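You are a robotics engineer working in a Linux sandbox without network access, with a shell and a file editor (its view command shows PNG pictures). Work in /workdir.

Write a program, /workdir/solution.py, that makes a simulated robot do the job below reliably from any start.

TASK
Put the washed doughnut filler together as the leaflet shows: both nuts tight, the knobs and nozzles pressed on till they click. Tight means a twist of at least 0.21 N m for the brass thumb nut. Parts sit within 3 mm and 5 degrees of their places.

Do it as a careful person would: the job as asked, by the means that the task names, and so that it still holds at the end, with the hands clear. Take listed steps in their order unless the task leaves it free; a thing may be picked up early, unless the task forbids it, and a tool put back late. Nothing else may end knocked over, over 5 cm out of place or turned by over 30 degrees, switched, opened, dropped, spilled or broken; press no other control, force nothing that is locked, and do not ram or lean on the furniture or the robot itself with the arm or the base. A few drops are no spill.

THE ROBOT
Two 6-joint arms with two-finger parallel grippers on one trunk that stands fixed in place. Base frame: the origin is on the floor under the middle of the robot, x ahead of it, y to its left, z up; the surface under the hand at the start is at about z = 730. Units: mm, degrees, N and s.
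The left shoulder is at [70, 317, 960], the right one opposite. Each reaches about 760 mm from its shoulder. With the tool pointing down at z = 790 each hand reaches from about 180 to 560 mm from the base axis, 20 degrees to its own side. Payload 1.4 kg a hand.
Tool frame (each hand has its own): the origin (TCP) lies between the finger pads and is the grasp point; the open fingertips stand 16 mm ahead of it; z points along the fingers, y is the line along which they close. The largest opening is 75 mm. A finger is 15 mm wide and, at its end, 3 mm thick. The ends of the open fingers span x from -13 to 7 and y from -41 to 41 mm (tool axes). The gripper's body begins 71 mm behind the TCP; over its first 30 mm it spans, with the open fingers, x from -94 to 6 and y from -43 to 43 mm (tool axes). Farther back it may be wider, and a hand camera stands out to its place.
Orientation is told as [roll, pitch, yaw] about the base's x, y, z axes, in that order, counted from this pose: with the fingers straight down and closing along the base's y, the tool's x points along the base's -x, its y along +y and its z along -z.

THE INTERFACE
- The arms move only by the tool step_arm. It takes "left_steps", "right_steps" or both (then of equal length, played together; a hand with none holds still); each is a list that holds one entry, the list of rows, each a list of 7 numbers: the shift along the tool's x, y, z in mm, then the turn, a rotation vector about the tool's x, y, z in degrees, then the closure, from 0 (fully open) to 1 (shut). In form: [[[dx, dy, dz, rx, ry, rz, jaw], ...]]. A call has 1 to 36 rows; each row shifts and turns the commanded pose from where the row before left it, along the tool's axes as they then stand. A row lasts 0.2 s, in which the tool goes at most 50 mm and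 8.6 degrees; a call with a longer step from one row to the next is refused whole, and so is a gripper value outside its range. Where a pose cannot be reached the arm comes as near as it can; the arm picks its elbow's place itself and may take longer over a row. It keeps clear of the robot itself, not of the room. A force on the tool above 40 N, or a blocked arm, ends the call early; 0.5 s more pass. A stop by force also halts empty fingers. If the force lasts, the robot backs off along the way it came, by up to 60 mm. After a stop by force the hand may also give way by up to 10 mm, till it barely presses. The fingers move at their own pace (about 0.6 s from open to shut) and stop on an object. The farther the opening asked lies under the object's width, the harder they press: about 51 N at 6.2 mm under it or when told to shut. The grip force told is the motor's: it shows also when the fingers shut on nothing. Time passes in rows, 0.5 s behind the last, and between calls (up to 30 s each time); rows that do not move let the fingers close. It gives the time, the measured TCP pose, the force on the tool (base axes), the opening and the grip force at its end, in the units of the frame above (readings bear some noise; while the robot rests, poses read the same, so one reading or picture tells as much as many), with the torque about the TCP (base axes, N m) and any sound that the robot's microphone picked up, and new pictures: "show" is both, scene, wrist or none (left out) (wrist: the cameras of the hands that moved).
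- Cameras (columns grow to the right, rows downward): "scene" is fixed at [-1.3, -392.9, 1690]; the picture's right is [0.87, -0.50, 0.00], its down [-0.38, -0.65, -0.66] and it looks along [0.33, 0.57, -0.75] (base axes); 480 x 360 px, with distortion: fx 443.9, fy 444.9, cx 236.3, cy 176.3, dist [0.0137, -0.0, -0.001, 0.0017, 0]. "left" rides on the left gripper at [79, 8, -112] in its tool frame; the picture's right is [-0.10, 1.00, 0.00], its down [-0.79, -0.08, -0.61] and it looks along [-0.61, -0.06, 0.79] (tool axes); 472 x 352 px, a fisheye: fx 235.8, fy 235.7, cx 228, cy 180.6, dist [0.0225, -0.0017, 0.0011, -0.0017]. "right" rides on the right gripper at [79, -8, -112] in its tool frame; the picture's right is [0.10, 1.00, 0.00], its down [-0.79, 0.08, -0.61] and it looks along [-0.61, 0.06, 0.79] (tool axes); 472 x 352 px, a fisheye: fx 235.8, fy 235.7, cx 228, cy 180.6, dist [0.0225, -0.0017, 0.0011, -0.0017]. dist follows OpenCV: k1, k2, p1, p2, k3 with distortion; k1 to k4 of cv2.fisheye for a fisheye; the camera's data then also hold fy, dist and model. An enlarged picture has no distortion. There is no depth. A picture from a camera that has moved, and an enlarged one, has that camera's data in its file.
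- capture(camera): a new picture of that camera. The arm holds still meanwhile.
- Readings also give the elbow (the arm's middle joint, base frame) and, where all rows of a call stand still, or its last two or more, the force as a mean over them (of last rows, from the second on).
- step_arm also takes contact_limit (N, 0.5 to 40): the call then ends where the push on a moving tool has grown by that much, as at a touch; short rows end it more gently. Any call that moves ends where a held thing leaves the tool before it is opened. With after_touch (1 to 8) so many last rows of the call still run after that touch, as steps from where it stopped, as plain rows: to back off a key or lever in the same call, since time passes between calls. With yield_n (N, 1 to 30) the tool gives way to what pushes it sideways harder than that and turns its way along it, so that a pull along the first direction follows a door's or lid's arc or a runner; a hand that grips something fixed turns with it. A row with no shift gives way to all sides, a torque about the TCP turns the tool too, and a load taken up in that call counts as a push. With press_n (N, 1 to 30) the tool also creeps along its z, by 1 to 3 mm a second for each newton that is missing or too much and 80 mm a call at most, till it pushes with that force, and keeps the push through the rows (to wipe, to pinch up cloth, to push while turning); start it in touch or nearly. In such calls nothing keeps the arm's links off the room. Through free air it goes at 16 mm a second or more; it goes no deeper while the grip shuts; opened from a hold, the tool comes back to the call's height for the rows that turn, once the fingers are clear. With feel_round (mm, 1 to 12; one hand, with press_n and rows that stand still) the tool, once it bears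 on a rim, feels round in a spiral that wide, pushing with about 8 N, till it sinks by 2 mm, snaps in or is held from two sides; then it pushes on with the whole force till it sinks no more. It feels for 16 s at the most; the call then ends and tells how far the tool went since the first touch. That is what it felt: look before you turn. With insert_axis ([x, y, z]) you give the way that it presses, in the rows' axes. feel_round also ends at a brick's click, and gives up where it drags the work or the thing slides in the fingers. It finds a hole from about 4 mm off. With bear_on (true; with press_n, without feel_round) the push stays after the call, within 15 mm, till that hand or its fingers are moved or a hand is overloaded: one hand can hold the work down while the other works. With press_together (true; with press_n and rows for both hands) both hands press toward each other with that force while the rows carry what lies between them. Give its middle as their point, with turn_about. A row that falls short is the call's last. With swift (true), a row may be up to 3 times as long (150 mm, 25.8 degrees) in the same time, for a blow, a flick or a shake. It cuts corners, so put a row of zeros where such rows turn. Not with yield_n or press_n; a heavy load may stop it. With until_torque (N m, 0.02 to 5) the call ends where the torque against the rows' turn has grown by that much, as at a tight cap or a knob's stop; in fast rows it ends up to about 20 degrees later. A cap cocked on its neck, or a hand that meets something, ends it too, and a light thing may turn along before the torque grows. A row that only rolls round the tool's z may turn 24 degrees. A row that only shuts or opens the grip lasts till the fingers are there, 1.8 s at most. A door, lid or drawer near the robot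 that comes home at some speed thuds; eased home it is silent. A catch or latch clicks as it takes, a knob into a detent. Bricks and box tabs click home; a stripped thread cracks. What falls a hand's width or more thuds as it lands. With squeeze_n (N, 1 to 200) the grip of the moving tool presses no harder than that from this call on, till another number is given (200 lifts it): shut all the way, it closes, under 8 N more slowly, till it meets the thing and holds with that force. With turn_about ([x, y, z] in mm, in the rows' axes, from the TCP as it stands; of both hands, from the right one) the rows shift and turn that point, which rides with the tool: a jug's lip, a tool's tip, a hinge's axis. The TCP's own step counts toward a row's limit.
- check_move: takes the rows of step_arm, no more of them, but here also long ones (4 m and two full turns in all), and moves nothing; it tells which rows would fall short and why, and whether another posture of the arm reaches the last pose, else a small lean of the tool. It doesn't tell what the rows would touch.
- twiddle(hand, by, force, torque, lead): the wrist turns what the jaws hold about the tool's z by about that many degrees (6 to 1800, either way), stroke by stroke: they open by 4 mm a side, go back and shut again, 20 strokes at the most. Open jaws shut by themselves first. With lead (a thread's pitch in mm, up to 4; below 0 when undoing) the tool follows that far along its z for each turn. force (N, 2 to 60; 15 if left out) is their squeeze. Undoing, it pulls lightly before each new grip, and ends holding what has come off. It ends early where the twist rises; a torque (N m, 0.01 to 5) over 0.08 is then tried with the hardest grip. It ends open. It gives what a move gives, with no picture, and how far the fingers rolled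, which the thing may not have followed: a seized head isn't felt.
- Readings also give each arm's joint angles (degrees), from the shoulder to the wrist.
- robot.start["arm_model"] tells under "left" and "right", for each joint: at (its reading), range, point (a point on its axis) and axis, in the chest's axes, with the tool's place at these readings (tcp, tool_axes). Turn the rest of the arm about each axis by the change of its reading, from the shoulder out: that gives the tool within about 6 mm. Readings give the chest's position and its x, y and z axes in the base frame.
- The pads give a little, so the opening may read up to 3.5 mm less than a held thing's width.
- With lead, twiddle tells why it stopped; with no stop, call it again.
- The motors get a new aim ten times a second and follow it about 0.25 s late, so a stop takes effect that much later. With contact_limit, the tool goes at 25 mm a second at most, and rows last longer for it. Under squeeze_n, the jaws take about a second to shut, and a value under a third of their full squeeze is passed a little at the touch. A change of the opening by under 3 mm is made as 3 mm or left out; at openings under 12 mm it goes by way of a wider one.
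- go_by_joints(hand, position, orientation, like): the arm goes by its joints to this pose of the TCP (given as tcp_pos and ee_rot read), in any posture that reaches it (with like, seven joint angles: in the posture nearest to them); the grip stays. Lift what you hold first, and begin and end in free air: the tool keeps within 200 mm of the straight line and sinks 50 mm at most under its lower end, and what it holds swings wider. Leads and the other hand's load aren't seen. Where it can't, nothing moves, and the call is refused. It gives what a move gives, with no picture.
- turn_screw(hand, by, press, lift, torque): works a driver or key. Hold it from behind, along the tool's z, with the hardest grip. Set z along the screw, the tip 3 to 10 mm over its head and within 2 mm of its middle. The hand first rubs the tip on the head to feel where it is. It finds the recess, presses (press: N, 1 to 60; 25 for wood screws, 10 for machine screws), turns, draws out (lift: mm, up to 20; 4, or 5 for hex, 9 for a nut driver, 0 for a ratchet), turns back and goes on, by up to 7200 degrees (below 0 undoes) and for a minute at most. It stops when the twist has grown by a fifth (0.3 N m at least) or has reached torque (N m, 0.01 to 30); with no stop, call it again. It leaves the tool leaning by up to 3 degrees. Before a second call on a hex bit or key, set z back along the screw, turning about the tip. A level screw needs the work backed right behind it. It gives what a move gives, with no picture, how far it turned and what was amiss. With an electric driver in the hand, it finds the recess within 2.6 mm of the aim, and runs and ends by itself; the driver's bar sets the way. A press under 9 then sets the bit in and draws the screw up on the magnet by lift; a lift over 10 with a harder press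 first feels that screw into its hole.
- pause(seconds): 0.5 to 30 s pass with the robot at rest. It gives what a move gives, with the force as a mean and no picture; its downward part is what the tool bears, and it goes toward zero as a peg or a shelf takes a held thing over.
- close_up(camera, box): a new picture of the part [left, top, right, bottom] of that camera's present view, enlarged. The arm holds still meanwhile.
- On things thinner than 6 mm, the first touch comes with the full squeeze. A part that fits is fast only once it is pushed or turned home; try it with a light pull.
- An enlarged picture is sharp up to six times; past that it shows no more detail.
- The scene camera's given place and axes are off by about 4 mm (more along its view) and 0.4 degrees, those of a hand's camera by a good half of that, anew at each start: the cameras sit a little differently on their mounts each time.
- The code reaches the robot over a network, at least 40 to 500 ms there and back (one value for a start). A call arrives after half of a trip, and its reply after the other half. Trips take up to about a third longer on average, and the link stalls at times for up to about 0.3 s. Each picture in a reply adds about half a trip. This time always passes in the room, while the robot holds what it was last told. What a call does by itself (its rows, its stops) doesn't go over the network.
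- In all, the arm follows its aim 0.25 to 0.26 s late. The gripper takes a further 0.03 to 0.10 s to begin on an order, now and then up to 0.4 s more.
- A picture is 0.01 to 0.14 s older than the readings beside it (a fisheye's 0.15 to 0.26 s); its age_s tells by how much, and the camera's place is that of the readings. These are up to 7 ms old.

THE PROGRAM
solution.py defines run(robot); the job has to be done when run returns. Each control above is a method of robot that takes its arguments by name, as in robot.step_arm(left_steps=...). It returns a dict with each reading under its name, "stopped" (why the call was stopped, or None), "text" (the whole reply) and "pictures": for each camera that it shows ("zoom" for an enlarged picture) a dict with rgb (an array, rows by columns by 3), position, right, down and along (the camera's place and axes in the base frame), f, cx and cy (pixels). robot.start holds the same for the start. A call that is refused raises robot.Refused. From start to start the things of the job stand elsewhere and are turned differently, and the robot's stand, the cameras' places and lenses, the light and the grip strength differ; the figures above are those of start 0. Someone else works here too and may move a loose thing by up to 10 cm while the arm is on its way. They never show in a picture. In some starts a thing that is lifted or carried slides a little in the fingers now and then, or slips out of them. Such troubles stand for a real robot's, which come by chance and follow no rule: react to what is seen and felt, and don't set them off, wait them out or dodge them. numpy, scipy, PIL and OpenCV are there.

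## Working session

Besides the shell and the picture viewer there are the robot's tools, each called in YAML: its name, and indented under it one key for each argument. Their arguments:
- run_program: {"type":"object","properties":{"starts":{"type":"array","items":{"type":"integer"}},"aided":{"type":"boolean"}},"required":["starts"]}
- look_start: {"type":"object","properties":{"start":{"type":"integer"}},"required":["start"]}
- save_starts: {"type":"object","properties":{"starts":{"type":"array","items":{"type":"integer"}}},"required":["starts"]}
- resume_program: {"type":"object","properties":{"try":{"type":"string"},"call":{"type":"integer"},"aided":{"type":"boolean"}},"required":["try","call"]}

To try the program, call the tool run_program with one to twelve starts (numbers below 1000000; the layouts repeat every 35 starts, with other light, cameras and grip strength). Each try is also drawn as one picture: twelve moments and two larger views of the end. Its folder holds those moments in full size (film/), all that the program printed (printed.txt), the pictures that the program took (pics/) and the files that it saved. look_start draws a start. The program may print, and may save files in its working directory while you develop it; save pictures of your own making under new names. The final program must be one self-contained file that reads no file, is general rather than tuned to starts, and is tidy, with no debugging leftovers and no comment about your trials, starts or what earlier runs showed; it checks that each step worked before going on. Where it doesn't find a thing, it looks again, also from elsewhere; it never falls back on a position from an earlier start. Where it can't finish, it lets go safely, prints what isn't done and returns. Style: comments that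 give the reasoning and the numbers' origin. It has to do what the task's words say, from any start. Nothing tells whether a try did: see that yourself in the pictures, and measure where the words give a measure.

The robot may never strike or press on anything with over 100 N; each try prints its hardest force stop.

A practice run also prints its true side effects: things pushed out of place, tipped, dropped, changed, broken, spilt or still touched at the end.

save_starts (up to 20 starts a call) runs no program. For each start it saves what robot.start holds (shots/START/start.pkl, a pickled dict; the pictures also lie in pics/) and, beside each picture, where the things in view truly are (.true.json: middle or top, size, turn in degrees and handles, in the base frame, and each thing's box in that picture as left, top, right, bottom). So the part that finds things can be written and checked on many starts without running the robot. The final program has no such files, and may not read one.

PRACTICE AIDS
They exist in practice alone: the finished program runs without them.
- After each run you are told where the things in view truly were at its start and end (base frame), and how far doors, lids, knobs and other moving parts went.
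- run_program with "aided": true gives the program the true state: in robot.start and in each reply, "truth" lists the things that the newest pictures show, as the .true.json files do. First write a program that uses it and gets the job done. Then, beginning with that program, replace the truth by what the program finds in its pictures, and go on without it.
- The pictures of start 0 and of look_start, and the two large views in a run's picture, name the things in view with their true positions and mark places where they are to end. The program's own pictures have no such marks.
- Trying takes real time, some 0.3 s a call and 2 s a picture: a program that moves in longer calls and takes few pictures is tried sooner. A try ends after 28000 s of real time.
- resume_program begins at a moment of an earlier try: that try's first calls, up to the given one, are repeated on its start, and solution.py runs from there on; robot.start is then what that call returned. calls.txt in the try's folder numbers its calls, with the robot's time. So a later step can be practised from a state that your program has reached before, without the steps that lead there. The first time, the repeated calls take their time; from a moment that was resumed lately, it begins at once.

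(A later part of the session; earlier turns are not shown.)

```bash
cd /workdir && cat src/e_scene.py src/f_arm.py
```

```text
# ---------------------------------------------------------------------------------------------
# What is where. The arms' links, the cameras and all things form a tree of frames whose small
# errors are the state of one Kalman filter; each picture corrects them by the edges it shows.
# ---------------------------------------------------------------------------------------------
class Frame:
    """A pose within a parent: a known motion (a joint, say), then a part that is estimated."""

    def __init__(self, parent, local, slot=None, shape=None):
        self.parent, self.local, self.slot, self.shape = parent, local, slot, shape
        self.motion = np.eye(4)
        self.pivot = place_of(local).copy()

    @property
    def base(self):
        return self.parent.pose @ self.motion if self.parent else self.motion

    @property
    def pose(self):
        return self.base @ self.local


class Scene:
    SIZE = 6 * 52

    def __init__(self):
        self.frames = []
        self.cov = np.zeros((self.SIZE, self.SIZE))
        self.things = []     # the frames that fill space

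    def add(self, parent, local, doubt, shape=None):
        start = 6 * len(self.frames)
        self.frames.append(Frame(parent, local, slice(start, start + 6), shape))
        self.reset(self.frames[-1], parent, local, doubt)
        return self.frames[-1]

    def reset(self, frame, parent, local, doubt, pivot=None):
        """Start a frame afresh; doubt is along and about the parent's axes, in mm and degrees."""
        frame.parent, frame.local = parent, local
        frame.pivot = place_of(local).copy() if pivot is None else pivot
        self.cov[frame.slot] = self.cov[:, frame.slot] = 0
        self.loosen(frame, doubt)

    def loosen(self, frame, doubt):
        self.cov[frame.slot, frame.slot] += np.diag(np.square(doubt))

    def fade(self, frame, share, doubt):
        """Keep only a share of what is known of an error that is `doubt` in size."""
        frame.local = between(np.eye(4), frame.local, share)
        self.cov[frame.slot] *= share
        self.cov[:, frame.slot] *= share
        self.loosen(frame, np.multiply(doubt, np.sqrt(1 - share ** 2)))

    def save(self):
        return self.cov.copy(), [(f, f.parent, f.local, f.pivot) for f in self.frames]

    def restore(self, state):
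        self.cov = state[0].copy()
        for frame, parent, local, pivot in state[1]:
            frame.parent, frame.local, frame.pivot = parent, local, pivot

    def solids(self, without=()):
        return [s for thing in self.things if thing not in without for s in thing.shape.solids_at(thing.pose)]

    def lever(self, frame, about):
        """The matrix that turns the state into this frame's twist about a point."""
        matrix = np.zeros((6, self.SIZE))
        while frame:
            if frame.slot:
                base = frame.base
                axes, arm = base[:3, :3], about - apply(base, frame.pivot[None])[0]
                block = matrix[:, frame.slot]
                block[:3, :3] = block[3:, 3:] = axes
                block[:3, 3:] = np.radians(np.cross(axes.T, arm).T)
            frame = frame.parent
        return matrix

    def samples(self, view, things, solids):
        """For each thing, which of its edge samples the view should show."""
        points = [thing.shape.outline(thing.pose, view.eye)[0] for thing in things]
        joined = np.concatenate(points)
        seen = view.shows(joined)
        seen[seen] = in_sight(solids, joined[seen], view.eye)
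        return np.split(seen, np.cumsum([len(p) for p in points])[:-1])

    def first_guess(self, things, view):
        """The state that explains the sideways shift at which the things' edges match best."""
        masks = self.samples(view, things, self.solids())
        points, tangents = (np.concatenate(a)[np.concatenate(masks)][::3]
                            for a in zip(*[thing.shape.outline(thing.pose, view.eye) for thing in things]))
        if len(points) < 20:
            return np.zeros(self.SIZE)
        about = points.mean(0)
        across = np.linalg.svd(unit(about - view.eye)[None])[2][1:]
        row = across @ (self.lever(things[np.argmax([m.sum() for m in masks])], about) - self.lever(view.camera, about))[:3]
        cov = row @ self.cov @ row.T + 0.3 * np.eye(2)
        shifts = lattice(*[np.linspace(-4, 4, 21)] * 2)
        shifts = shifts[norm(shifts) <= 4] @ np.linalg.cholesky(cov).T
        votes = view.votes(points, tangents, shifts @ across, 2)[0]
        return self.cov @ row.T @ np.linalg.solve(cov, shifts[np.argmax(votes)])

    def fit(self, things, views, rounds=5, widest=10.0, guess=None):
        """Correct the state by the things' edges. Gives each thing's (matched, expected) samples.

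        The search for an edge is as wide as the filter's doubt at first, and narrows each round.
        """
        start = np.array([frame.local for frame in self.frames])
        pivots = np.array([frame.pivot for frame in self.frames])

        def move_to(state):
            for frame, local in zip(self.frames, nudge(start, state.reshape(-1, 6)[:len(start)], pivots)):
                frame.local = local
            for view in views:
                view.pose = view.camera.pose
            return state

        offset = move_to(np.zeros(self.SIZE) if guess is None else guess)
        others = self.solids(things)
        for count in range(rounds):
            tally = {thing: np.zeros(2) for thing in things}
            if count % 3 == 0:
                solids = others + [s for thing in things for s in thing.shape.solids_at(thing.pose)]
                seen = [self.samples(view, things, solids) for view in views]
            rows, misses = [np.zeros((1, self.SIZE))], [np.zeros(1)]
            for view, masks in zip(views, seen):
                for thing, mask in zip(things, masks):
                    if mask.sum() >= 4:
                        width = max(0, 1 - count / (rounds - 2))
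                        row, miss, matched = self.measure(view, thing, mask, widest, width)
                        rows.append(row)
                        misses.append(miss)
                        tally[thing] += matched
            rows, misses = np.concatenate(rows), np.concatenate(misses)
            spread = self.cov @ rows.T
            gain = np.linalg.solve(rows @ spread + np.eye(len(rows)), spread.T).T
            offset = move_to(gain @ (misses + rows @ offset))
        self.cov -= gain @ spread.T
        self.cov = (self.cov + self.cov.T) / 2
        return tally

    def measure(self, view, thing, mask, widest, width):
        """One thing's edges in one view, boiled down to six equations of unit variance."""
        points, tangents = (a[mask] for a in thing.shape.outline(thing.pose, view.eye))
        lines = view.lines(points, tangents)
        moved = view.project(points[:, None] + 0.1 * np.eye(3)) - lines[0][:, None]
        per_mm = (moved * lines[2][:, None]).sum(2) / 0.1
        about = points.mean(0)
        jacobian = np.hstack([per_mm, np.radians(np.cross(points - about, per_mm))])
        lever = self.lever(thing, about) - self.lever(view.camera, about)
        spread = np.sqrt(((jacobian @ (lever @ self.cov @ lever.T)) * jacobian).sum(1).clip(0))
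        # In the end an edge may be off by a pixel, or by the 0.4 mm that the shapes are true to.
        least = np.hypot(1.0, 0.4 * norm(per_mm))
        doubt = least * np.maximum(1, np.minimum(1.3 * spread, widest) / least) ** width
        miss, weight = view.edges_near(lines, doubt)
        scale = 0.6 * np.sqrt(weight) / doubt    # neighbouring samples share their errors
        packed = np.linalg.qr(np.column_stack([jacobian, miss]) * scale[:, None], mode="r")[:6]
        fresh = view.fresh[view.cell(lines[0])]
        return packed[:, :6] @ lever, packed[:, 6], (weight @ fresh, fresh.sum())

    def kept(self, view, things):
        outlines = [(*(a[mask] for a in thing.shape.outline(thing.pose, view.eye)), thing.shape.step)
                    for thing, mask in zip(things, self.samples(view, things, self.solids()))]
        return view.kept(outlines)


# ---------------------------------------------------------------------------------------------
# An arm
# ---------------------------------------------------------------------------------------------
DOWN = np.diag([-1.0, 1, -1, 1])    # the tool with its fingers straight down
# From robot.start["arm_model"]: the way to each joint, its axis, and the way on to the TCP.
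LINKS = shift([(0, 0, 0), (20, 0, 0), (0, 0, 264), (245, 0, 60), (0, 0, -74), (0, 0, 0)])
AXES = np.array([Z, Y, Y, Y, X, Z])
FLANGE = shift((-44, 0, -166.3)) @ DOWN
# The joints' ranges, counted from those links, less 4 degrees for the readings' errors.
LOWEST, HIGHEST = np.array([[-140, -84, -62, -174, -84, -114], [140, 114, 81, -6, 84, 114]])
# The joints are springs (N m a degree, from the force readings), and stick till their aim leads
# by the angles of FRICTION. Sideways the tool gives some 5 mm for a newton, so it is pushed by
# leading each joint's aim by just the angle that the wanted force takes.
STIFFNESS = np.radians([80, 80, 80, 10, 10, 10])
FRICTION = np.array([0.18, 0.38, 0.28, 0.33, 0.16, 0.2])
# A finger from its tip backward: z, how far it reaches toward -x, and how thick it is.
FINGER = np.array([(16, -8.5, 2.8), (11, -12.5, 3.7), (6, -16, 4.5), (0, -20.5, 5.5), (-7, -27, 6.7),
                   (-15, -34, 8.7), (-25, -43, 13), (-36, -56, 18), (-49, -85, 22), (-62, -92, 22)])


def finger_shape(side):
    """The outline that a finger shows its camera; y counts from the finger's inner face."""
    shape = Shape(2.5)
    inner = [(3, 0.15, 16), (-8, 0.15, 16), (-19, 0.15, 1.5), (-42, 1.6, -24.5)]
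    outer = [(4.5, 2.8, 16), (5, 7.6, -12.5), (4.2, 17.3, -37)]
    for corners in np.array(inner) * [1, side, 1], np.array(outer) * [1, side, 1]:
        for a, b in zip(corners, corners[1:]):
            shape.line(a, b)
    shape.line((3.7, 0.5 * side, 16), (3.7, 2.3 * side, 16))
    return shape


def hand_spheres():
    """Spheres (x, y, z, radius) that cover the hand, each with the side to which it opens."""
    rows = []
    for z in (14.6, 10.5, 6, 1, -5, -12, -21, -32, -44, -57):
        far, thick = (np.interp(-z, -FINGER[:, 0], FINGER[:, i]) for i in (1, 2))
        r = thick / 2
        rows += [(x, side * r, z, r, side) for side in (1, -1)
                 for x in np.linspace(far + r, 5 - r, 3 if z > 0 else 4)]
    # Farther from the fingertips the pose is less sure, so these are 3 mm larger than the parts.
    rows += [(x, side * 24, -74, 3, side) for x in (-94, -44, 6) for side in (1, -1)]      # carriers
    rows += [(*corner, 3, 0) for corner in lattice((-94, 6), (-43, 43), (-71, -101))]      # palm
    rows += [(*middle, 23, 0) for middle in lattice((-75, -44, -13), (-24, 24), [-89])]
    rows += [(-44, 0, -125, 34, 0), (-44, 0, -166, 37, 0), (-85, 0, -120, 22, 0)]          # motors
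    rows += [(79, 0, -112, 24, 0), (48, 0, -112, 14, 0), (20, 0, -112, 14, 0)]             # camera
    return np.array(rows)


HAND = hand_spheres()
FOREARM = np.array([(x, 0, 60.0) for x in (65, 125, 185, 245)])


def joints_of(poses, shoulder):
    """Joint angles for tool poses, as the motors would read them; NaN where out of reach."""
    wrist = apply(poses, np.array([[-44, 0, -166.3]]))[..., 0, :] - shoulder
    swivel = np.degrees(np.arctan2(wrist[..., 1], wrist[..., 0]))
    axes = turn(Z, -swivel) @ poses @ DOWN
    pitch = np.arctan2(axes[..., 0, 2], axes[..., 2, 2])
    out = norm(wrist[..., :2]) - 20 + 74 * np.sin(pitch)
    up = wrist[..., 2] + 74 * np.cos(pitch)
    forearm = np.hypot(245, 60)
    cosine = (out ** 2 + up ** 2 - 264 ** 2 - forearm ** 2) / (2 * 264 * forearm)
    bend = np.arccos(np.where(np.abs(cosine) < 1, cosine, np.nan))
    lean = np.arctan2(out, up) - np.arctan2(forearm * np.sin(bend), 264 + forearm * np.cos(bend))
    elbow = bend + np.arctan2(60, 245) - np.pi / 2
    angles = [lean, elbow, pitch - lean - elbow, np.arcsin(np.clip(-axes[..., 1, 2], -1, 1)),
              np.arctan2(axes[..., 1, 0], axes[..., 1, 1])]
    return np.stack([swivel, *np.degrees(angles)], -1)


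def leeway(joints):
    """How far the joint nearest to its limit is from it; below 0 where out of reach."""
    return np.nan_to_num(np.minimum(joints - LOWEST, HIGHEST - joints).min(-1), nan=-90)


class Mishap(Exception):
    """A step did not go as meant."""


class Arm:
    # What is left of the readings' error once the joints' offsets are known. It changes over
    # some 100 mm of travel.
    WOBBLE = (0.7, 0.7, 0.7, 0.17, 0.17, 0.17)

    def __init__(self, robot, scene, side):
        self.robot, self.scene, self.side = robot, scene, side
        self.shoulder = np.array([60.0, 300 if side == "left" else -300, 960])
        # Each joint reads up to a few degrees wrong, and the whole arm sags a little.
        self.foot = scene.add(None, np.eye(4), (2, 2, 1, 0.7, 0.7, 0))
        self.foot.motion = shift(self.shoulder)
        self.links = []
        for axis in AXES:
            doubt = np.concatenate([[0.6] * 3, 0.25 + 1.4 * axis])
            self.links.append(scene.add(([self.foot] + self.links)[-1], np.eye(4), doubt))
        self.flange = scene.add(self.links[-1], np.eye(4), (2.5, 2.5, 2.5, 0.3, 0.3, 1.5))
        self.flange.motion = FLANGE
        self.hand = scene.add(self.flange, np.eye(4), self.WOBBLE)
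        self.fingers = [Frame(self.hand, np.eye(4), None, finger_shape(side)) for side in (1, -1)]
        self.reading, self.jaw, self.load = None, 0.0, None
        self.read(robot.start)
        self.aims, self.bias = self.joints, np.zeros(6)
        picture = robot.start["pictures"][side]
        mount = shift(picture["position"])
        mount[:3, :3] = Rotation.from_matrix(np.transpose([picture[k] for k in ("right", "down", "along")])).as_matrix()
        self.camera = scene.add(self.hand, inverse(self.reading) @ mount, (2, 2, 2, 0.25, 0.25, 0.25))
        self.lens = View(picture, self.camera, self.blinds())    # to tell what a pose would show
        self.white = None

    def read(self, reply):
        """Take in a reply's readings."""
        self.reply, before = reply, self.reading
        self.reading = shift(reply[self.side + "_tcp_pos"])
        angles = Rotation.from_euler("xyz", reply[self.side + "_ee_rot"], degrees=True)
        self.reading[:3, :3] = angles.as_matrix() @ DOWN[:3, :3]
        self.joints = joints_of(self.reading, self.shoulder)
        self.opening = reply[self.side + "_grip_width"]
        for link, motion in zip(self.links, LINKS @ turn(AXES, self.joints)):
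            link.motion = motion
        for finger, side in zip(self.fingers, (1, -1)):
            finger.motion = shift(side * self.opening / 2 * Y)
        if before is not None:
            travel = norm(twist_between(before, self.reading, place_of(before)) * [1, 1, 1, 3, 3, 3])
            self.scene.fade(self.hand, np.exp(-travel / 150), self.WOBBLE)

    def chain(self, joints, true=True):
        """The poses of the six links and of the tool at these joint readings."""
        pose, poses = (self.foot.pose if true else self.foot.motion), []
        for i, link in enumerate(self.links):
            pose = pose @ LINKS[i] @ turn(AXES[i], joints[..., i]) @ (link.local if true else np.eye(4))
            poses.append(pose)
        return poses + [pose @ FLANGE @ (self.flange.local @ self.hand.local if true else np.eye(4))]

    def blinds(self, open_fingers=False):
        """The corners of the hand's parts that stand in its camera's view."""
        wide = self.opening / 2 + 20
        pieces = [np.vstack([lattice((-60, 7), (-wide, 0, wide), [-56]), lattice((-60, 15), (-45, 45), (-75, -130))])]
        if not open_fingers:
            corners = np.array([(x, y, z) for z, far, thick in FINGER for x in (far, 5) for y in (0, thick)])
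            pieces += [(corners + self.opening / 2 * Y) * [1, side, 1] for side in (1, -1)]
        return [apply(self.hand.pose, piece) for piece in pieces]

    def readings_for(self, poses):
        """The joint readings at which the tool truly has these poses."""
        joints = joints_of(poses, self.shoulder)
        for _ in range(2):
            joints = np.where(np.isnan(joints).any(-1, keepdims=True), (LOWEST + HIGHEST) / 2, joints)
            miss = inverse(self.chain(joints)[-1]) @ self.chain(joints, False)[-1]
            joints = joints_of(poses @ miss, self.shoulder)
        return joints

    def gaps(self, joints, opening, solids, loaded=False):
        """How far each sphere of the arm, and each point of its load, is from the solids."""
        links = self.chain(joints)
        hand = HAND[:, :3] + np.multiply.outer(np.divide(opening, 2), HAND[:, 4:] * Y)
        points, radii = [apply(links[-1], hand), apply(links[2], FOREARM)], [HAND[:, 3], [45] * len(FOREARM)]
        if loaded and self.load:
            points.append(apply(links[-1] @ self.load.local, self.load.shape.hull))
            radii.append([2] * len(self.load.shape.hull))
        return np.concatenate([gap(solids, p, max(r) + 20) - r for p, r in zip(points, radii)], -1)

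    def call(self, control, **arguments):
        reply = getattr(self.robot, control)(**arguments)
        self.read(reply)
        return reply

    def relax(self):
        """Command the pose that the arm has. That ends any push, and makes the command known."""
        self.aims, reply = self.joints, self.reply
        self.call("go_by_joints", hand=self.side, position=list(reply[self.side + "_tcp_pos"]),
                  orientation=list(reply[self.side + "_ee_rot"]))

    def play(self, aims):
        """Command these joint angles, one row for each set."""
        poses = self.chain(np.array([self.aims, *aims]), False)[-1]
        steps = inverse(poses[:-1]) @ poses[1:]
        rows = np.column_stack([place_of(steps), turn_of(steps), [self.jaw] * len(steps)])
        self.aims = aims[-1]
        for first in range(0, len(rows), 36):
            stopped = self.call("step_arm", **{self.side + "_steps": [rows[first:first + 36].tolist()]})["stopped"]
            if stopped:
                self.relax()
            if self.load and self.opening < self.load.width - 6:
                raise Mishap(f"the {self.load.kind.name} slipped out of the fingers")
            if stopped:
                raise Mishap(stopped)

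    def grip(self, opening):
        self.jaw = float(np.clip(1 - opening / 75, 0, 1))
        self.play([self.aims])

    def give(self, force, point):
        """How far each joint's aim has to lead for the tool to push with a force at a point."""
        links = np.array(self.chain(self.joints)[:6])
        axes = (links[:, :3, :3] @ AXES[..., None])[..., 0]
        return np.cross(axes, point - place_of(links)) @ force / 1000 / STIFFNESS

    def sag(self):
        """The lead that carries the arm's unbalanced weight and its load."""
        return self.bias + (self.give(self.load.kind.weight * Z, place_of(self.load.pose)) if self.load else 0)

    def steer(self, corners, pace, rest=1):
        """Take the aims through these corners at `pace` mm a row, setting off and stopping gently."""
        aims = np.vstack([np.linspace(a, b, 40) for a, b in zip([self.aims, *corners], corners)])
        poses = self.chain(aims, False)[-1]
        steps = inverse(poses[:-1]) @ poses[1:]
        # A degree counts as 5 mm, which keeps a row under its limits of 50 mm and 8.6 degrees.
        way = np.cumsum([0, *np.maximum(norm(place_of(steps)), 5 * norm(turn_of(steps)))])
        count = np.arange(int(way[-1] / pace) + 3)
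        speeds = np.minimum(np.minimum(count, count[::-1]) + 1, 3)
        marks = way[-1] * np.cumsum([*speeds, *[0] * rest]) / speeds.sum()
        self.play(np.transpose([np.interp(marks, way, angles) for angles in aims.T]))

    def follow(self, corners, pace):
        """Go through these joint readings in free air. Each aim leads by the joint's friction."""
        corners, start, sag = np.array(corners), self.joints, self.sag()
        legs = np.diff([start, *corners], axis=0)
        lead, leads = (self.aims - start - sag).clip(-FRICTION / 2, FRICTION / 2), []
        for leg in legs:
            lead = np.where(np.abs(leg) > 0.1, FRICTION * np.tanh(leg / 0.25), lead)
            leads.append(lead)
        self.steer(corners + leads + sag, pace)
        miss = corners[-1] - self.joints
        if np.abs(miss).max() > 3:
            self.relax()
            raise Mishap("the arm did not get where it was sent")
        self.bias = (self.bias + 0.2 * miss).clip(-1.5, 1.5)

    def glide(self, target, pace=12):
        """Go straight to a pose near by."""
        count = 1 + int(norm(place_of(target) - place_of(self.hand.pose)) / 15)
        joints = self.readings_for(between(self.hand.pose, target, np.linspace(0, 1, count + 1)[1:]))
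        if leeway(joints).min() < -4:
            raise Mishap("a pose is out of reach")
        self.follow(joints, pace)

    def settle(self, target, within, tries=4):
        """Glide to a pose, and again as long as the joints' friction leaves the tool off it."""
        for _ in range(tries):
            self.glide(target, 8)
            miss = twist_between(self.hand.pose, target, place_of(target))
            note("settle", miss)
            if norm(miss[:3] * [1, 1, 0.6]) < within and norm(miss[3:]) < within:
                break

    def travel(self, target):
        """Go to a pose by the shortest of many ways that keeps clear of all that is known."""
        start, end = self.joints, self.readings_for(target)
        solids, opening = self.scene.solids([self.load]), max(self.opening, 75 * (1 - self.jaw))
        if leeway(end) < -4:
            raise Mishap("a pose is out of reach")
        # Leaning the shoulder back lifts the hand, and bending the elbow draws it in.
        lifts = np.array([(0, -lean, bend, lean - bend, 0, 0) for lean, bend in
                          ((0, 0), (6, 0), (13, 0), (21, 0), (30, 0), (18, 12), (30, 15), (42, 20), (12, 15))])
        routes = [np.array([start, *np.clip([start + a, end + b], LOWEST - 2, HIGHEST + 2), end])
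                  for a in lifts for b in lifts]
        lengths = np.array([norm(np.diff(route, axis=0) * [6, 7, 6, 3, 3, 1.5]).sum() for route in routes])
        ends = self.gaps(np.array([start, end]), opening, solids, True).clip(max=18)
        best = np.inf, None
        for i in np.argsort(lengths):
            if lengths[i] > best[0]:
                break
            legs = [np.linspace(a, b, 2 + int(np.abs(b - a).max() / 2)) for a, b in zip(routes[i], routes[i][1:])]
            joints = np.vstack(legs)
            # Each sphere should keep 18 mm off, or at least as far as it is at the nearer end.
            from_ends = [norm(joints - q)[:, None] for q in (start, end)]
            wanted = np.minimum(18, np.minimum(ends[0] + from_ends[0], ends[1] + from_ends[1]))
            gaps = self.gaps(joints, opening, solids, True)
            cost = lengths[i] + 3 * ((wanted - gaps).clip(0).max(1) ** 2).sum()
            if cost < best[0] and (gaps > np.minimum(3, ends.min(0) - 1)).all():
                best = cost, routes[i]
        if best[1] is None:
            raise Mishap("there is no clear way")
        self.follow(best[1][1:], 28 if self.load else 38)
```

```bash
cd /workdir && cat src/g_search.py src/h_grasp.py src/i_bench.py
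```

```text
# ---------------------------------------------------------------------------------------------
# Finding things: outlines are tried all over the bench, and the best few are fitted.
# ---------------------------------------------------------------------------------------------
def visible_outline(group, eye, most):
    """Up to `most` edge samples that a group of (shape, pose) shows to the eye."""
    points, tangents = (np.concatenate(a) for a in zip(*[shape.outline(pose, eye) for shape, pose in group]))
    seen = np.flatnonzero(in_sight([s for shape, pose in group for s in shape.solids_at(pose)], points, eye))
    seen = seen[np.linspace(0, len(seen) - 1, min(most, len(seen))).astype(int)]
    return points[seen], tangents[seen]


def peaks(scores, places, count, apart):
    """The indices of the best scores whose places are at least `apart` from each other."""
    scores, found = scores.copy(), []
    while len(found) < count and len(scores) and scores.max() > 0:
        found.append(np.argmax(scores))
        scores[norm(places - places[found[-1]]) < apart] = 0
    return found


def find_fixture(scene, views, frames, xs, ys):
    """Look for the body, a tray (with what it holds) or the leaflet, within these ranges."""
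    places = lattice(np.arange(*xs, 6), np.arange(*ys, 6), [BENCH])
    places = places[np.any([view.shows(places) for view in views], 0)]
    if not len(places):
        return
    middle, yaws, votes = places.mean(0), np.arange(-24, 25, 4), []
    for yaw in yaws:
        frames[0].local = shift(middle) @ turn(Z, yaw)
        group = [(frame.shape, frame.pose) for frame in frames]
        sums, counts = np.sum([view.votes(*visible_outline(group, view.eye, 160), places - middle, 3)
                               for view in views], 0)
        votes.append(sums / np.maximum(160, counts.max()))
    votes, before, results = np.array(votes), scene.save(), []
    for i in peaks(votes.max(0) - 0.15, places, 3, 12):
        pose = shift(places[i]) @ turn(Z, yaws[votes[:, i].argmax()])
        scene.reset(frames[0], None, pose, (30, 30, 0.2, 0.05, 0.05, 6))
        tally = scene.fit(scene.things + frames, views, 8, 4)
        matched, expected = sum(tally[frame] for frame in frames)
        note("fixture", frames[0].pose, votes[:, i].max(), matched, expected)
        # A true match finds about half of its edges, a false one under a third.
        if matched > 0.37 * expected and expected > 0.3 * sum(len(frame.shape.edges) for frame in frames):
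            results.append((matched, scene.save()))
        scene.restore(before)
    if results:
        scene.restore(max(results, key=lambda result: result[0])[1])
        scene.things += frames
    for view in views:
        view.pose = view.camera.pose


def floor_at(solids, places):
    """The height of what a part would rest on at these places: the highest level top."""
    floor = np.full(len(places), BENCH)
    for frame, half, is_round in solids:
        if not is_round and frame[2, 2] > 0.99 and half[2] < 100:
            over = (np.abs((places - place_of(frame)) @ frame[:3, :2]) < half[:2]).all(1)
            floor[over] = np.maximum(floor[over], frame[2, 3] + half[2])
    return floor


def attitudes_of(kind):
    """The ways a part may lie, as (turn, whether it leans on something)."""
    ways = []
    for rest in kind.rests:
        upright = kind.is_round and abs(rest[2, 2]) > 0.5
        ways += [(turn(Z, yaw) @ rest, False) for yaw in ([0] if upright else np.arange(0, 180, 15))]
    if kind.is_round and kind is not BALL:
        ways += [(turn(Z, yaw) @ turn(Y, tilt), True)
                 for tilt, step in ((25, 45), (63, 24)) for yaw in range(0, 360, step)]
    return ways


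def guesses(kind, views, solids, places):
    """For each place, the level and the leaning pose that the views support best, with scores."""
    floor = floor_at(solids, places)
    middles = np.column_stack([places[:, :2], floor + kind.size.min() / 2 + 0.3 * np.ptp(kind.size)])
    room = gap(solids, middles, 12)
    seen = np.array([(room > 0.3 * kind.size.min()) & view.shows(middles) & (norm(middles - view.eye) < 620)
                     for view in views])
    for row, view in zip(seen, views):
        row[row] = in_sight(solids, middles[row], view.eye)
    tints, busy = (np.sum(seen * values, 0) / np.maximum(seen.sum(0), 1) for values in (
        [view.tint(middles, kind.colour) for view in views], [view.busy(middles) for view in views]))
    wanted = (tints > (0.15 if (kind.colour == GREY).all() else 0.35)) & (busy > 0.04)
    raised = [solid for solid in solids if solid[1].max() < 400]
    by_a_prop = np.abs(gap(raised, places + 8 * Z)) < 0.4 * kind.size.max()
    scores, poses = np.zeros((2, len(places))), shift([places, places])
    tiles = (places[:, :2] // 80) @ [1000, 1]
    for tile in np.unique(tiles[wanted]):
        cells = np.flatnonzero(wanted & (tiles == tile))
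        middle = middles[cells].mean(0)
        merit = [row[cells].mean() / norm(view.eye - middle) ** 2 for row, view in zip(seen, views)]
        chosen = [i for i in np.argsort(merit)[-4:] if merit[i]]
        for attitude, leans in attitudes_of(kind):
            if leans and not by_a_prop[cells].any():
                continue
            spots = np.column_stack([places[cells, :2], floor[cells] + kind.height(attitude)])
            if leans:   # its low end is then on the bench
                spots[:, 2] = BENCH + kind.height(attitude)
            total = np.zeros((2, len(cells)))
            for i in chosen:
                outline = visible_outline([(kind.shape, shift(middle) @ attitude)], views[i].eye, 40)
                total += views[i].votes(*outline, spots - middle, 2) * seen[i, cells]
            score, row = total[0] / (total[1] + 20) * (by_a_prop[cells] | (not leans)), int(leans)
            better = score > scores[row, cells]
            scores[row, cells[better]], poses[row, cells[better]] = score[better], shift(spots[better]) @ attitude
    return scores, poses


def likeness(scene, part, views):
    """How well the views bear out a part, from 0 to 1: by its edges, and by its colour.

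    Print and patterns match any outline in part, so what matches as well beside it counts less.
    """
    others, skin = scene.solids([part]), apply(part.pose, part.shape.skin)
    matched, expected, tints = 0, 8, [[0.0]]
    for view in views:
        mask = scene.samples(view, [part], others + part.shape.solids_at(part.pose))[0]
        if mask.any():
            pixels, along, across = view.lines(*(a[mask] for a in part.shape.outline(part.pose, view.eye)))
            doubt = np.hypot(1.1, 0.45 * view.focal[0] / norm(view.eye - place_of(part.pose)))
            here, *beside = (view.edges_near((pixels + 5 * doubt * way[:2], along, across),
                                             np.full(len(pixels), doubt))[1] for way in (0 * X, *circle(5)))
            fresh = view.fresh[view.cell(pixels)]
            matched, expected = matched + (here - 0.8 * np.mean(beside, 0)) @ fresh, expected + fresh.sum()
        tints.append(view.tint(skin[view.shows(skin) & in_sight(others, skin, view.eye)], part.kind.colour))
    return matched / expected * min(1, 0.2 + 1.5 * np.concatenate(tints).mean())


def can_rest(part, solids):
    """Whether a part is outside all solids and, if it is not level, has something to lean on."""
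    hull = apply(part.pose, part.shape.hull)
    gaps, tilt = gap(solids, hull), angle(part.pose[:3, 2], Z)
    leans = part.kind is not BALL and abs((tilt + 45) % 90 - 45) > 10
    return -5 < gaps.min() < 6 and (not leans or gaps[hull[:, 2] > hull[:, 2].min() + 7].min() < 6)


# Doubts about a part: in a holder, lying level somewhere, or leaning on something.
SEATED, LEVEL, LEANING = (0.7, 0.7, 0.3, 0.5, 0.5, 0.5), (3, 3, 1, 1, 1, 8), (4, 4, 4, 10, 10, 10)


def settle(scene, part, pose, doubt, views, widest=3):
    """Fit a part from a guess at how it lies. Gives its likeness."""
    solids, middle = scene.solids([part]), place_of(pose)
    views = sorted((view for view in views if view.shows(middle)),
                   key=lambda view: norm(view.eye - middle) + 300 * (not in_sight(solids, middle, view.eye)))[:5]
    scene.reset(part, None, pose, doubt)
    scene.fit([part], views, 6, widest)
    return likeness(scene, part, views) * can_rest(part, solids)


def find_part(scene, part, views, places, tries):
    """Where such a part may lie, as (likeness, pose, doubt), the likeliest first."""
    scores, poses = guesses(part.kind, views, scene.solids([part]), places)
    apart, found = 0.7 * part.kind.size.min(), []
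    for i in peaks(scores.max(0) - 0.1, places, tries, apart):
        near = np.flatnonzero(norm(places - places[i]) < apart)
        for row, doubt, credit in (0, LEVEL, 1), (1, LEANING, 0.85):   # a free fit flatters
            j = near[scores[row, near].argmax()]
            if scores[row, j] > 0.6 * scores[:, i].max():
                for pose in [poses[row, j], poses[row, j] @ turn(X, 180)][:len(part.kind.rests)]:
                    found.append((credit * settle(scene, part, pose, doubt, views), part.pose, doubt))
    return sorted(found, key=lambda item: -item[0])


# ---------------------------------------------------------------------------------------------
# Grasps. A part is taken with a grasp that also suits the place it goes to; if there is none,
# it is first put down somewhere else, or another way up, by either arm.
# ---------------------------------------------------------------------------------------------
BACK_OFF = 45.0   # the hand comes and goes along its fingers by this much


class Grasp:
    """The tool's pose in a part's frame, the width that it spans, and how far it opens for it."""

    def __init__(self, pose, width, opening, cost):
        self.pose, self.width, self.opening, self.cost = pose, width, opening, cost


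@functools.cache
def grasps_of(kind):
    """The fingers close across the part's axis at one of its holds, pitched in 10 degree steps."""
    # Where on the pads the part is pinched (x, z), and the cost: the tips are for parts that lie low.
    pinches = [(-3, 8, 0), (-1, 11.5, 0.4)] + [(0, 9.5, 0)] * (kind is NUT)
    pitches = [0] if kind is BALL else range(-170, 190, 10) if kind.is_round else range(-50, 60, 10)
    frames = [(shift(z * Z) @ turn(Z, 0 if kind.is_round else 90) @ turn(Y, pitch), kind.size[0], cost)
              for z, cost in kind.holds for pitch in pitches]
    if kind in (BARREL, NUT):   # end to end, for one that lies far away
        frames.append((turn(X, 90), kind.size[2], 2))
    grasps = [Grasp(frame @ DOWN @ shift((-x, 0, -z)), width, min(75, width + play), cost + tips + tight)
              for frame, width, cost in frames for x, z, tips in pinches for play, tight in ((15, 0), (8, 1.5))]
    palm = HAND[HAND[:, 4] == 0]
    return [g for g in grasps if (gap(kind.shape.solids, apply(g.pose, palm[:, :3]), 50) > palm[:, 3]).all()]


def efforts(arm, kind, pose, way_out, solids, allowed=None):
    """What each grasp costs on a part at this pose, which comes free by the shift `way_out`.

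    A part looks the same in all its spins, so the best one counts; its tool pose is given too.
    """
    grasps = grasps_of(kind)
    tools = pose @ kind.spins @ np.array([grasp.pose for grasp in grasps])[:, None]
    costs = 3 * (1 + tools[..., 2, 2])    # the fingers had best point down
    costs[(costs > 3.3) | (leeway(joints_of(tools, arm.shoulder)) < -4)] = np.inf
    if allowed is not None:
        costs[~allowed] = np.inf
    openings = np.array([grasp.opening for grasp in grasps])
    for lift, back in (0, 0), (1, 0), (0, 1), (0.4, 0), (0, 0.4):
        alive = np.nonzero(np.isfinite(costs))
        if not len(alive[0]):
            break
        stations = shift(lift * way_out) @ tools[alive] @ shift(-back * BACK_OFF * Z)
        joints = arm.readings_for(stations)
        spare, gaps = leeway(joints), arm.gaps(np.nan_to_num(joints), openings[alive[0]], solids)
        cost = ((7 - gaps).clip(0) ** 2).sum(1) / 120 + (15 - spare).clip(0) ** 2 / 200
        if back == 1:   # from here the camera has to see the part
            cost += 3 * ~in_sight(solids, place_of(stations @ arm.camera.local), place_of(pose))
        costs[alive] += np.where((spare < 0) | (gaps.min(1) < 0.8), np.inf, cost)
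    return costs.min(1), tools[np.arange(len(grasps)), costs.argmin(1)]


# ---------------------------------------------------------------------------------------------
# Looking round the bench
# ---------------------------------------------------------------------------------------------
def tool_at(arm, azimuth, radius, height, tilt, yaw=0.0):
    """A pose told round the arm's shoulder: tilt leans the fingertips away from it."""
    place = shift(np.stack(np.broadcast_arrays(radius, 0, height), -1))
    return shift(arm.shoulder * [1, 1, 0]) @ turn(Z, azimuth) @ place @ turn(Y, -tilt) @ turn(Z, yaw) @ DOWN


class Bench:
    """What is known of the bench, and the ways of finding out more."""

    def __init__(self, robot):
        self.scene = scene = Scene()
        self.left, self.right = (Arm(robot, scene, side) for side in ("left", "right"))
        scene.things.append(Frame(None, np.eye(4), None, TRUNK))
        self.body, self.deep_tray, self.flat_tray, self.leaflet, self.room = (
            scene.add(None, np.eye(4), [0] * 6, shape) for shape in (BODY, DEEP_TRAY, FLAT_TRAY, LEAFLET, ROOM))
        self.parts = [self.new_part(kind) for kind in [BALL] * 3 + [NUT] * 2 + [BARREL] * 3]
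        for tray, holds in (self.deep_tray, DEEP_TRAY_HOLDS), (self.flat_tray, FLAT_TRAY_HOLDS):
            self.parts += [self.new_part(kind, tray, local) for kind, local in holds]
        self.views = []

    def new_part(self, kind, parent=None, local=np.eye(4)):
        part = self.scene.add(parent, local, SEATED, kind.shape)
        part.kind = kind
        return part

    def picture(self, arm, points=None):
        """A view from the arm's camera: the whole of it, or enlarged round these points."""
        if points is None:
            picture = arm.robot.capture(camera=arm.side)["pictures"][arm.side]
        else:
            arm.lens.pose = arm.camera.pose
            pixels = arm.lens.project(points)
            half = np.clip(np.ptp(pixels, axis=0).max() / 2 + 15, 50, 150)
            middle = np.clip((pixels.min(0) + pixels.max(0)) / 2, half + 1, [471 - half, 351 - half])
            box = [int(v) for v in (*(middle - half), *(middle + half))]
            picture = arm.robot.close_up(camera=arm.side, box=box)["pictures"]["zoom"]
        if arm.white is None:   # the first picture, over the bench, shows how the camera sits on the hand
            view = View(picture, arm.camera, arm.blinds(True))
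            self.scene.fit(arm.fingers, [view], 8, 10, self.scene.first_guess(arm.fingers, view))
            arm.white = view.white
        return View(picture, arm.camera, arm.blinds(), arm.white)

    def look(self, arm, points=None, without=()):
        """Take a picture and correct the scene by it. Gives the view."""
        scene, view = self.scene, self.picture(arm, points)
        things = [thing for thing in scene.things if thing is not self.leaflet and thing not in without]
        before = scene.save()
        guess = scene.first_guess([thing for thing in things if thing is not arm.load], view) if points is None else None
        matched, expected = sum(scene.fit(things, [view], 6, 4 if points is None else 7, guess).values())
        note("look", arm, view, things, matched, expected)
        if matched < 0.25 * expected:   # a true match finds half of the edges or more
            scene.restore(before)
            view.pose = arm.camera.pose
        return view

    def keep(self, view):
        """Keep a view for searching."""
        self.views.append(self.scene.kept(view, self.scene.things))

    def find_fixtures(self):
        """Look down from high up, to the front and to either side, till all four are found."""
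        scene, arm = self.scene, self.left
        wanted = [(self.body, (280, 540), (120, 380)), (self.deep_tray, (180, 480), (400, 640)),
                  (self.flat_tray, (240, 560), (-200, 80))]
        for azimuth, radius, tilt in ((25, 320, 0), (0, 320, 0), (-30, 320, 0), (-30, 380, 18), (-5, 380, 18),
                                      (30, 380, 18), (15, 280, 0), (-15, 280, 0), (40, 340, 8), (-40, 340, 8)):
            arm.follow([joints_of(tool_at(arm, azimuth, radius, 990, tilt), arm.shoulder)], 38)
            view, was_lost = self.look(arm), self.body not in scene.things
            for fixture, xs, ys in wanted:
                if fixture not in scene.things:
                    held = [part for part in self.parts if part.parent is fixture]
                    find_fixture(scene, [view], [fixture] + held, xs, ys)
            if self.body not in scene.things:
                continue
            if was_lost:
                scene.reset(self.room, self.body, np.eye(4), (5, 1, 0.3, 0, 0, 0.7))
                scene.things.append(self.room)
            self.keep(view)
            if len(self.views) >= 3 and all(fixture in scene.things for fixture, _, _ in wanted):
                x, y, _ = apply(self.body.pose, 230 * X[None])[0]    # the leaflet stands behind the filler
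                find_fixture(scene, self.views, [self.leaflet], (x - 60, x + 60), (y - 140, y + 140))
            if self.leaflet in scene.things:
                self.views = [scene.kept(view, scene.things) for view in self.views]
                return
        raise Mishap("the filler, its trays or its leaflet are not to be seen")

    def vantages(self, arm):
        """Tool poses to look from, well clear of what is known and above anything that is not."""
        poses = tool_at(arm, *lattice(range(-60, 81, 14), (220, 300, 370, 440), (860, 920, 980),
                                      (-12, 8, 28), (-75, 0, 75)).T)
        joints = arm.readings_for(poses)
        clear = arm.gaps(np.nan_to_num(joints), 75, self.scene.solids()).min(1) > 19
        return poses[clear & (leeway(joints) > 3)]

    def sights(self, arm, cameras, points):
        """How well each camera pose shows each point: 1 from 250 mm, less from farther off."""
        solids = self.scene.solids([part for part in self.parts if part.kind is BALL])
        merit = np.zeros((len(cameras), len(points)))
        for row, arm.lens.pose in zip(merit, cameras):
            row[:] = arm.lens.shows(points) * (250 / norm(points - arm.lens.eye).clip(250)) ** 2
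        if len(points) < len(cameras):
            return merit * np.transpose([in_sight(solids, place_of(cameras), point) for point in points])
        return merit * [in_sight(solids, points, place_of(camera)) for camera in cameras]

    def places(self, step, middle=None, radius=np.inf):
        """A lattice of places on the bench, as far as the arms reach."""
        places = apply(self.body.pose, lattice(np.arange(-220, 290, step), np.arange(-440, 520, step), [0]))
        return places if middle is None else places[norm((places - middle)[:, :2]) < radius]

    def scan(self, places, most):
        """Take the views that add most to what the kept ones show of these places."""
        arm, solids = self.left, self.scene.solids()
        points = np.column_stack([places[:, :2], floor_at(solids, places) + 12])
        points = points[gap(solids, points, 12) > 8]
        poses = self.vantages(arm)
        poses = poses[np.random.default_rng(len(self.views)).permutation(len(poses))[:200]]
        merits = self.sights(arm, poses @ arm.camera.local, points).clip(max=0.6)
        need = 1.2 - self.sights(arm, np.reshape([view.pose for view in self.views], (-1, 4, 4)), points).clip(max=0.6).sum(0)
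        chosen = []
        while len(chosen) < most:
            gains = (merits * need.clip(0) ** 2).sum(1)
            gains[chosen] = 0
            if gains.max() < 0.003 * len(points):
                break
            chosen.append(np.argmax(gains))
            need -= merits[chosen[-1]]
        note("scan", len(points), len(chosen), (need > 0.6).mean(), (need > 1.1).mean())
        joints = list(arm.readings_for(poses[chosen])) if chosen else []
        while joints:
            nearest = joints.pop(np.argmin(norm((joints - arm.joints) * [2, 2, 2, 1, 1, 0.7])))
            arm.travel(arm.chain(nearest)[-1])
            self.keep(self.look(arm))

    def inspect(self, part, guesses):
        """Go close, and keep the guess (pose, doubt) that an enlarged view bears out, if any."""
        scene, middle = self.scene, place_of(guesses[0][0])
        arm = self.left
        poses = self.vantages(arm)
        cameras = poses @ arm.camera.local
        around = middle + 0.5 * part.kind.size.min() * np.array([X, -X, Y, -Y, Z])
        slant = angle(place_of(cameras) - middle, Z)
        merit = self.sights(arm, cameras, around).mean(1) * np.exp(-((slant - 35) / 50) ** 2)
        merit *= np.exp(-(angle(cameras[:, :3, 2], middle - place_of(cameras)) / 60) ** 2)
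        arm.travel(poses[np.argmax(merit - norm(place_of(poses) - place_of(arm.hand.pose)) / 3000)])
        wide = self.look(arm)
        close = self.picture(arm, middle + 0.6 * part.kind.size.max() * np.vstack([np.eye(3), -np.eye(3)]))
        views = [scene.kept(view, scene.things) for view in (wide, close)]
        results = []
        for pose, doubt in guesses:
            settle(scene, part, pose, doubt, self.views[-12:] + views[:1])
            score = settle(scene, part, part.pose, doubt, views[1:], 6)
            results.append((score * (1 if doubt is LEVEL else 0.85), part.pose, doubt))
        score, pose, doubt = max(results, key=lambda result: result[0])
        note("inspect", part, [r[0] for r in results], pose, views[1])
        self.views.append(views[0])
        scene.reset(part, None, pose, doubt)
        return score > 0.17

    def search(self, parts, places):
        """Search the kept views for these parts, all of one kind, and inspect what turns up."""
        scene = self.scene
        found = find_part(scene, parts[0], self.views, places, len(parts) + 4)
        for _ in range(len(parts) + 3):
            if not parts or not found or found[0][0] < 0.08:
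                break
            near = [norm(place_of(pose) - place_of(found[0][1])) < 0.8 * parts[0].kind.size.min() for _, pose, _ in found]
            if self.inspect(parts[0], [item[1:] for item, is_near in zip(found, near) if is_near][:4]):
                scene.things.append(parts.pop(0))
                self.views = [scene.kept(view, scene.things[-1:]) for view in self.views]
            found = [item for item, is_near in zip(found, near) if not is_near]

    def lost(self, kind):
        return [part for part in self.parts if part.kind is kind and part not in self.scene.things]

    def find_parts(self, middle=None, radius=np.inf):
        """Look for all parts whose place is not known."""
        self.scan(self.places(25, middle, radius), 12)
        for kind in KINDS:
            if self.lost(kind):
                self.search(self.lost(kind), self.places(4, middle, radius))
```

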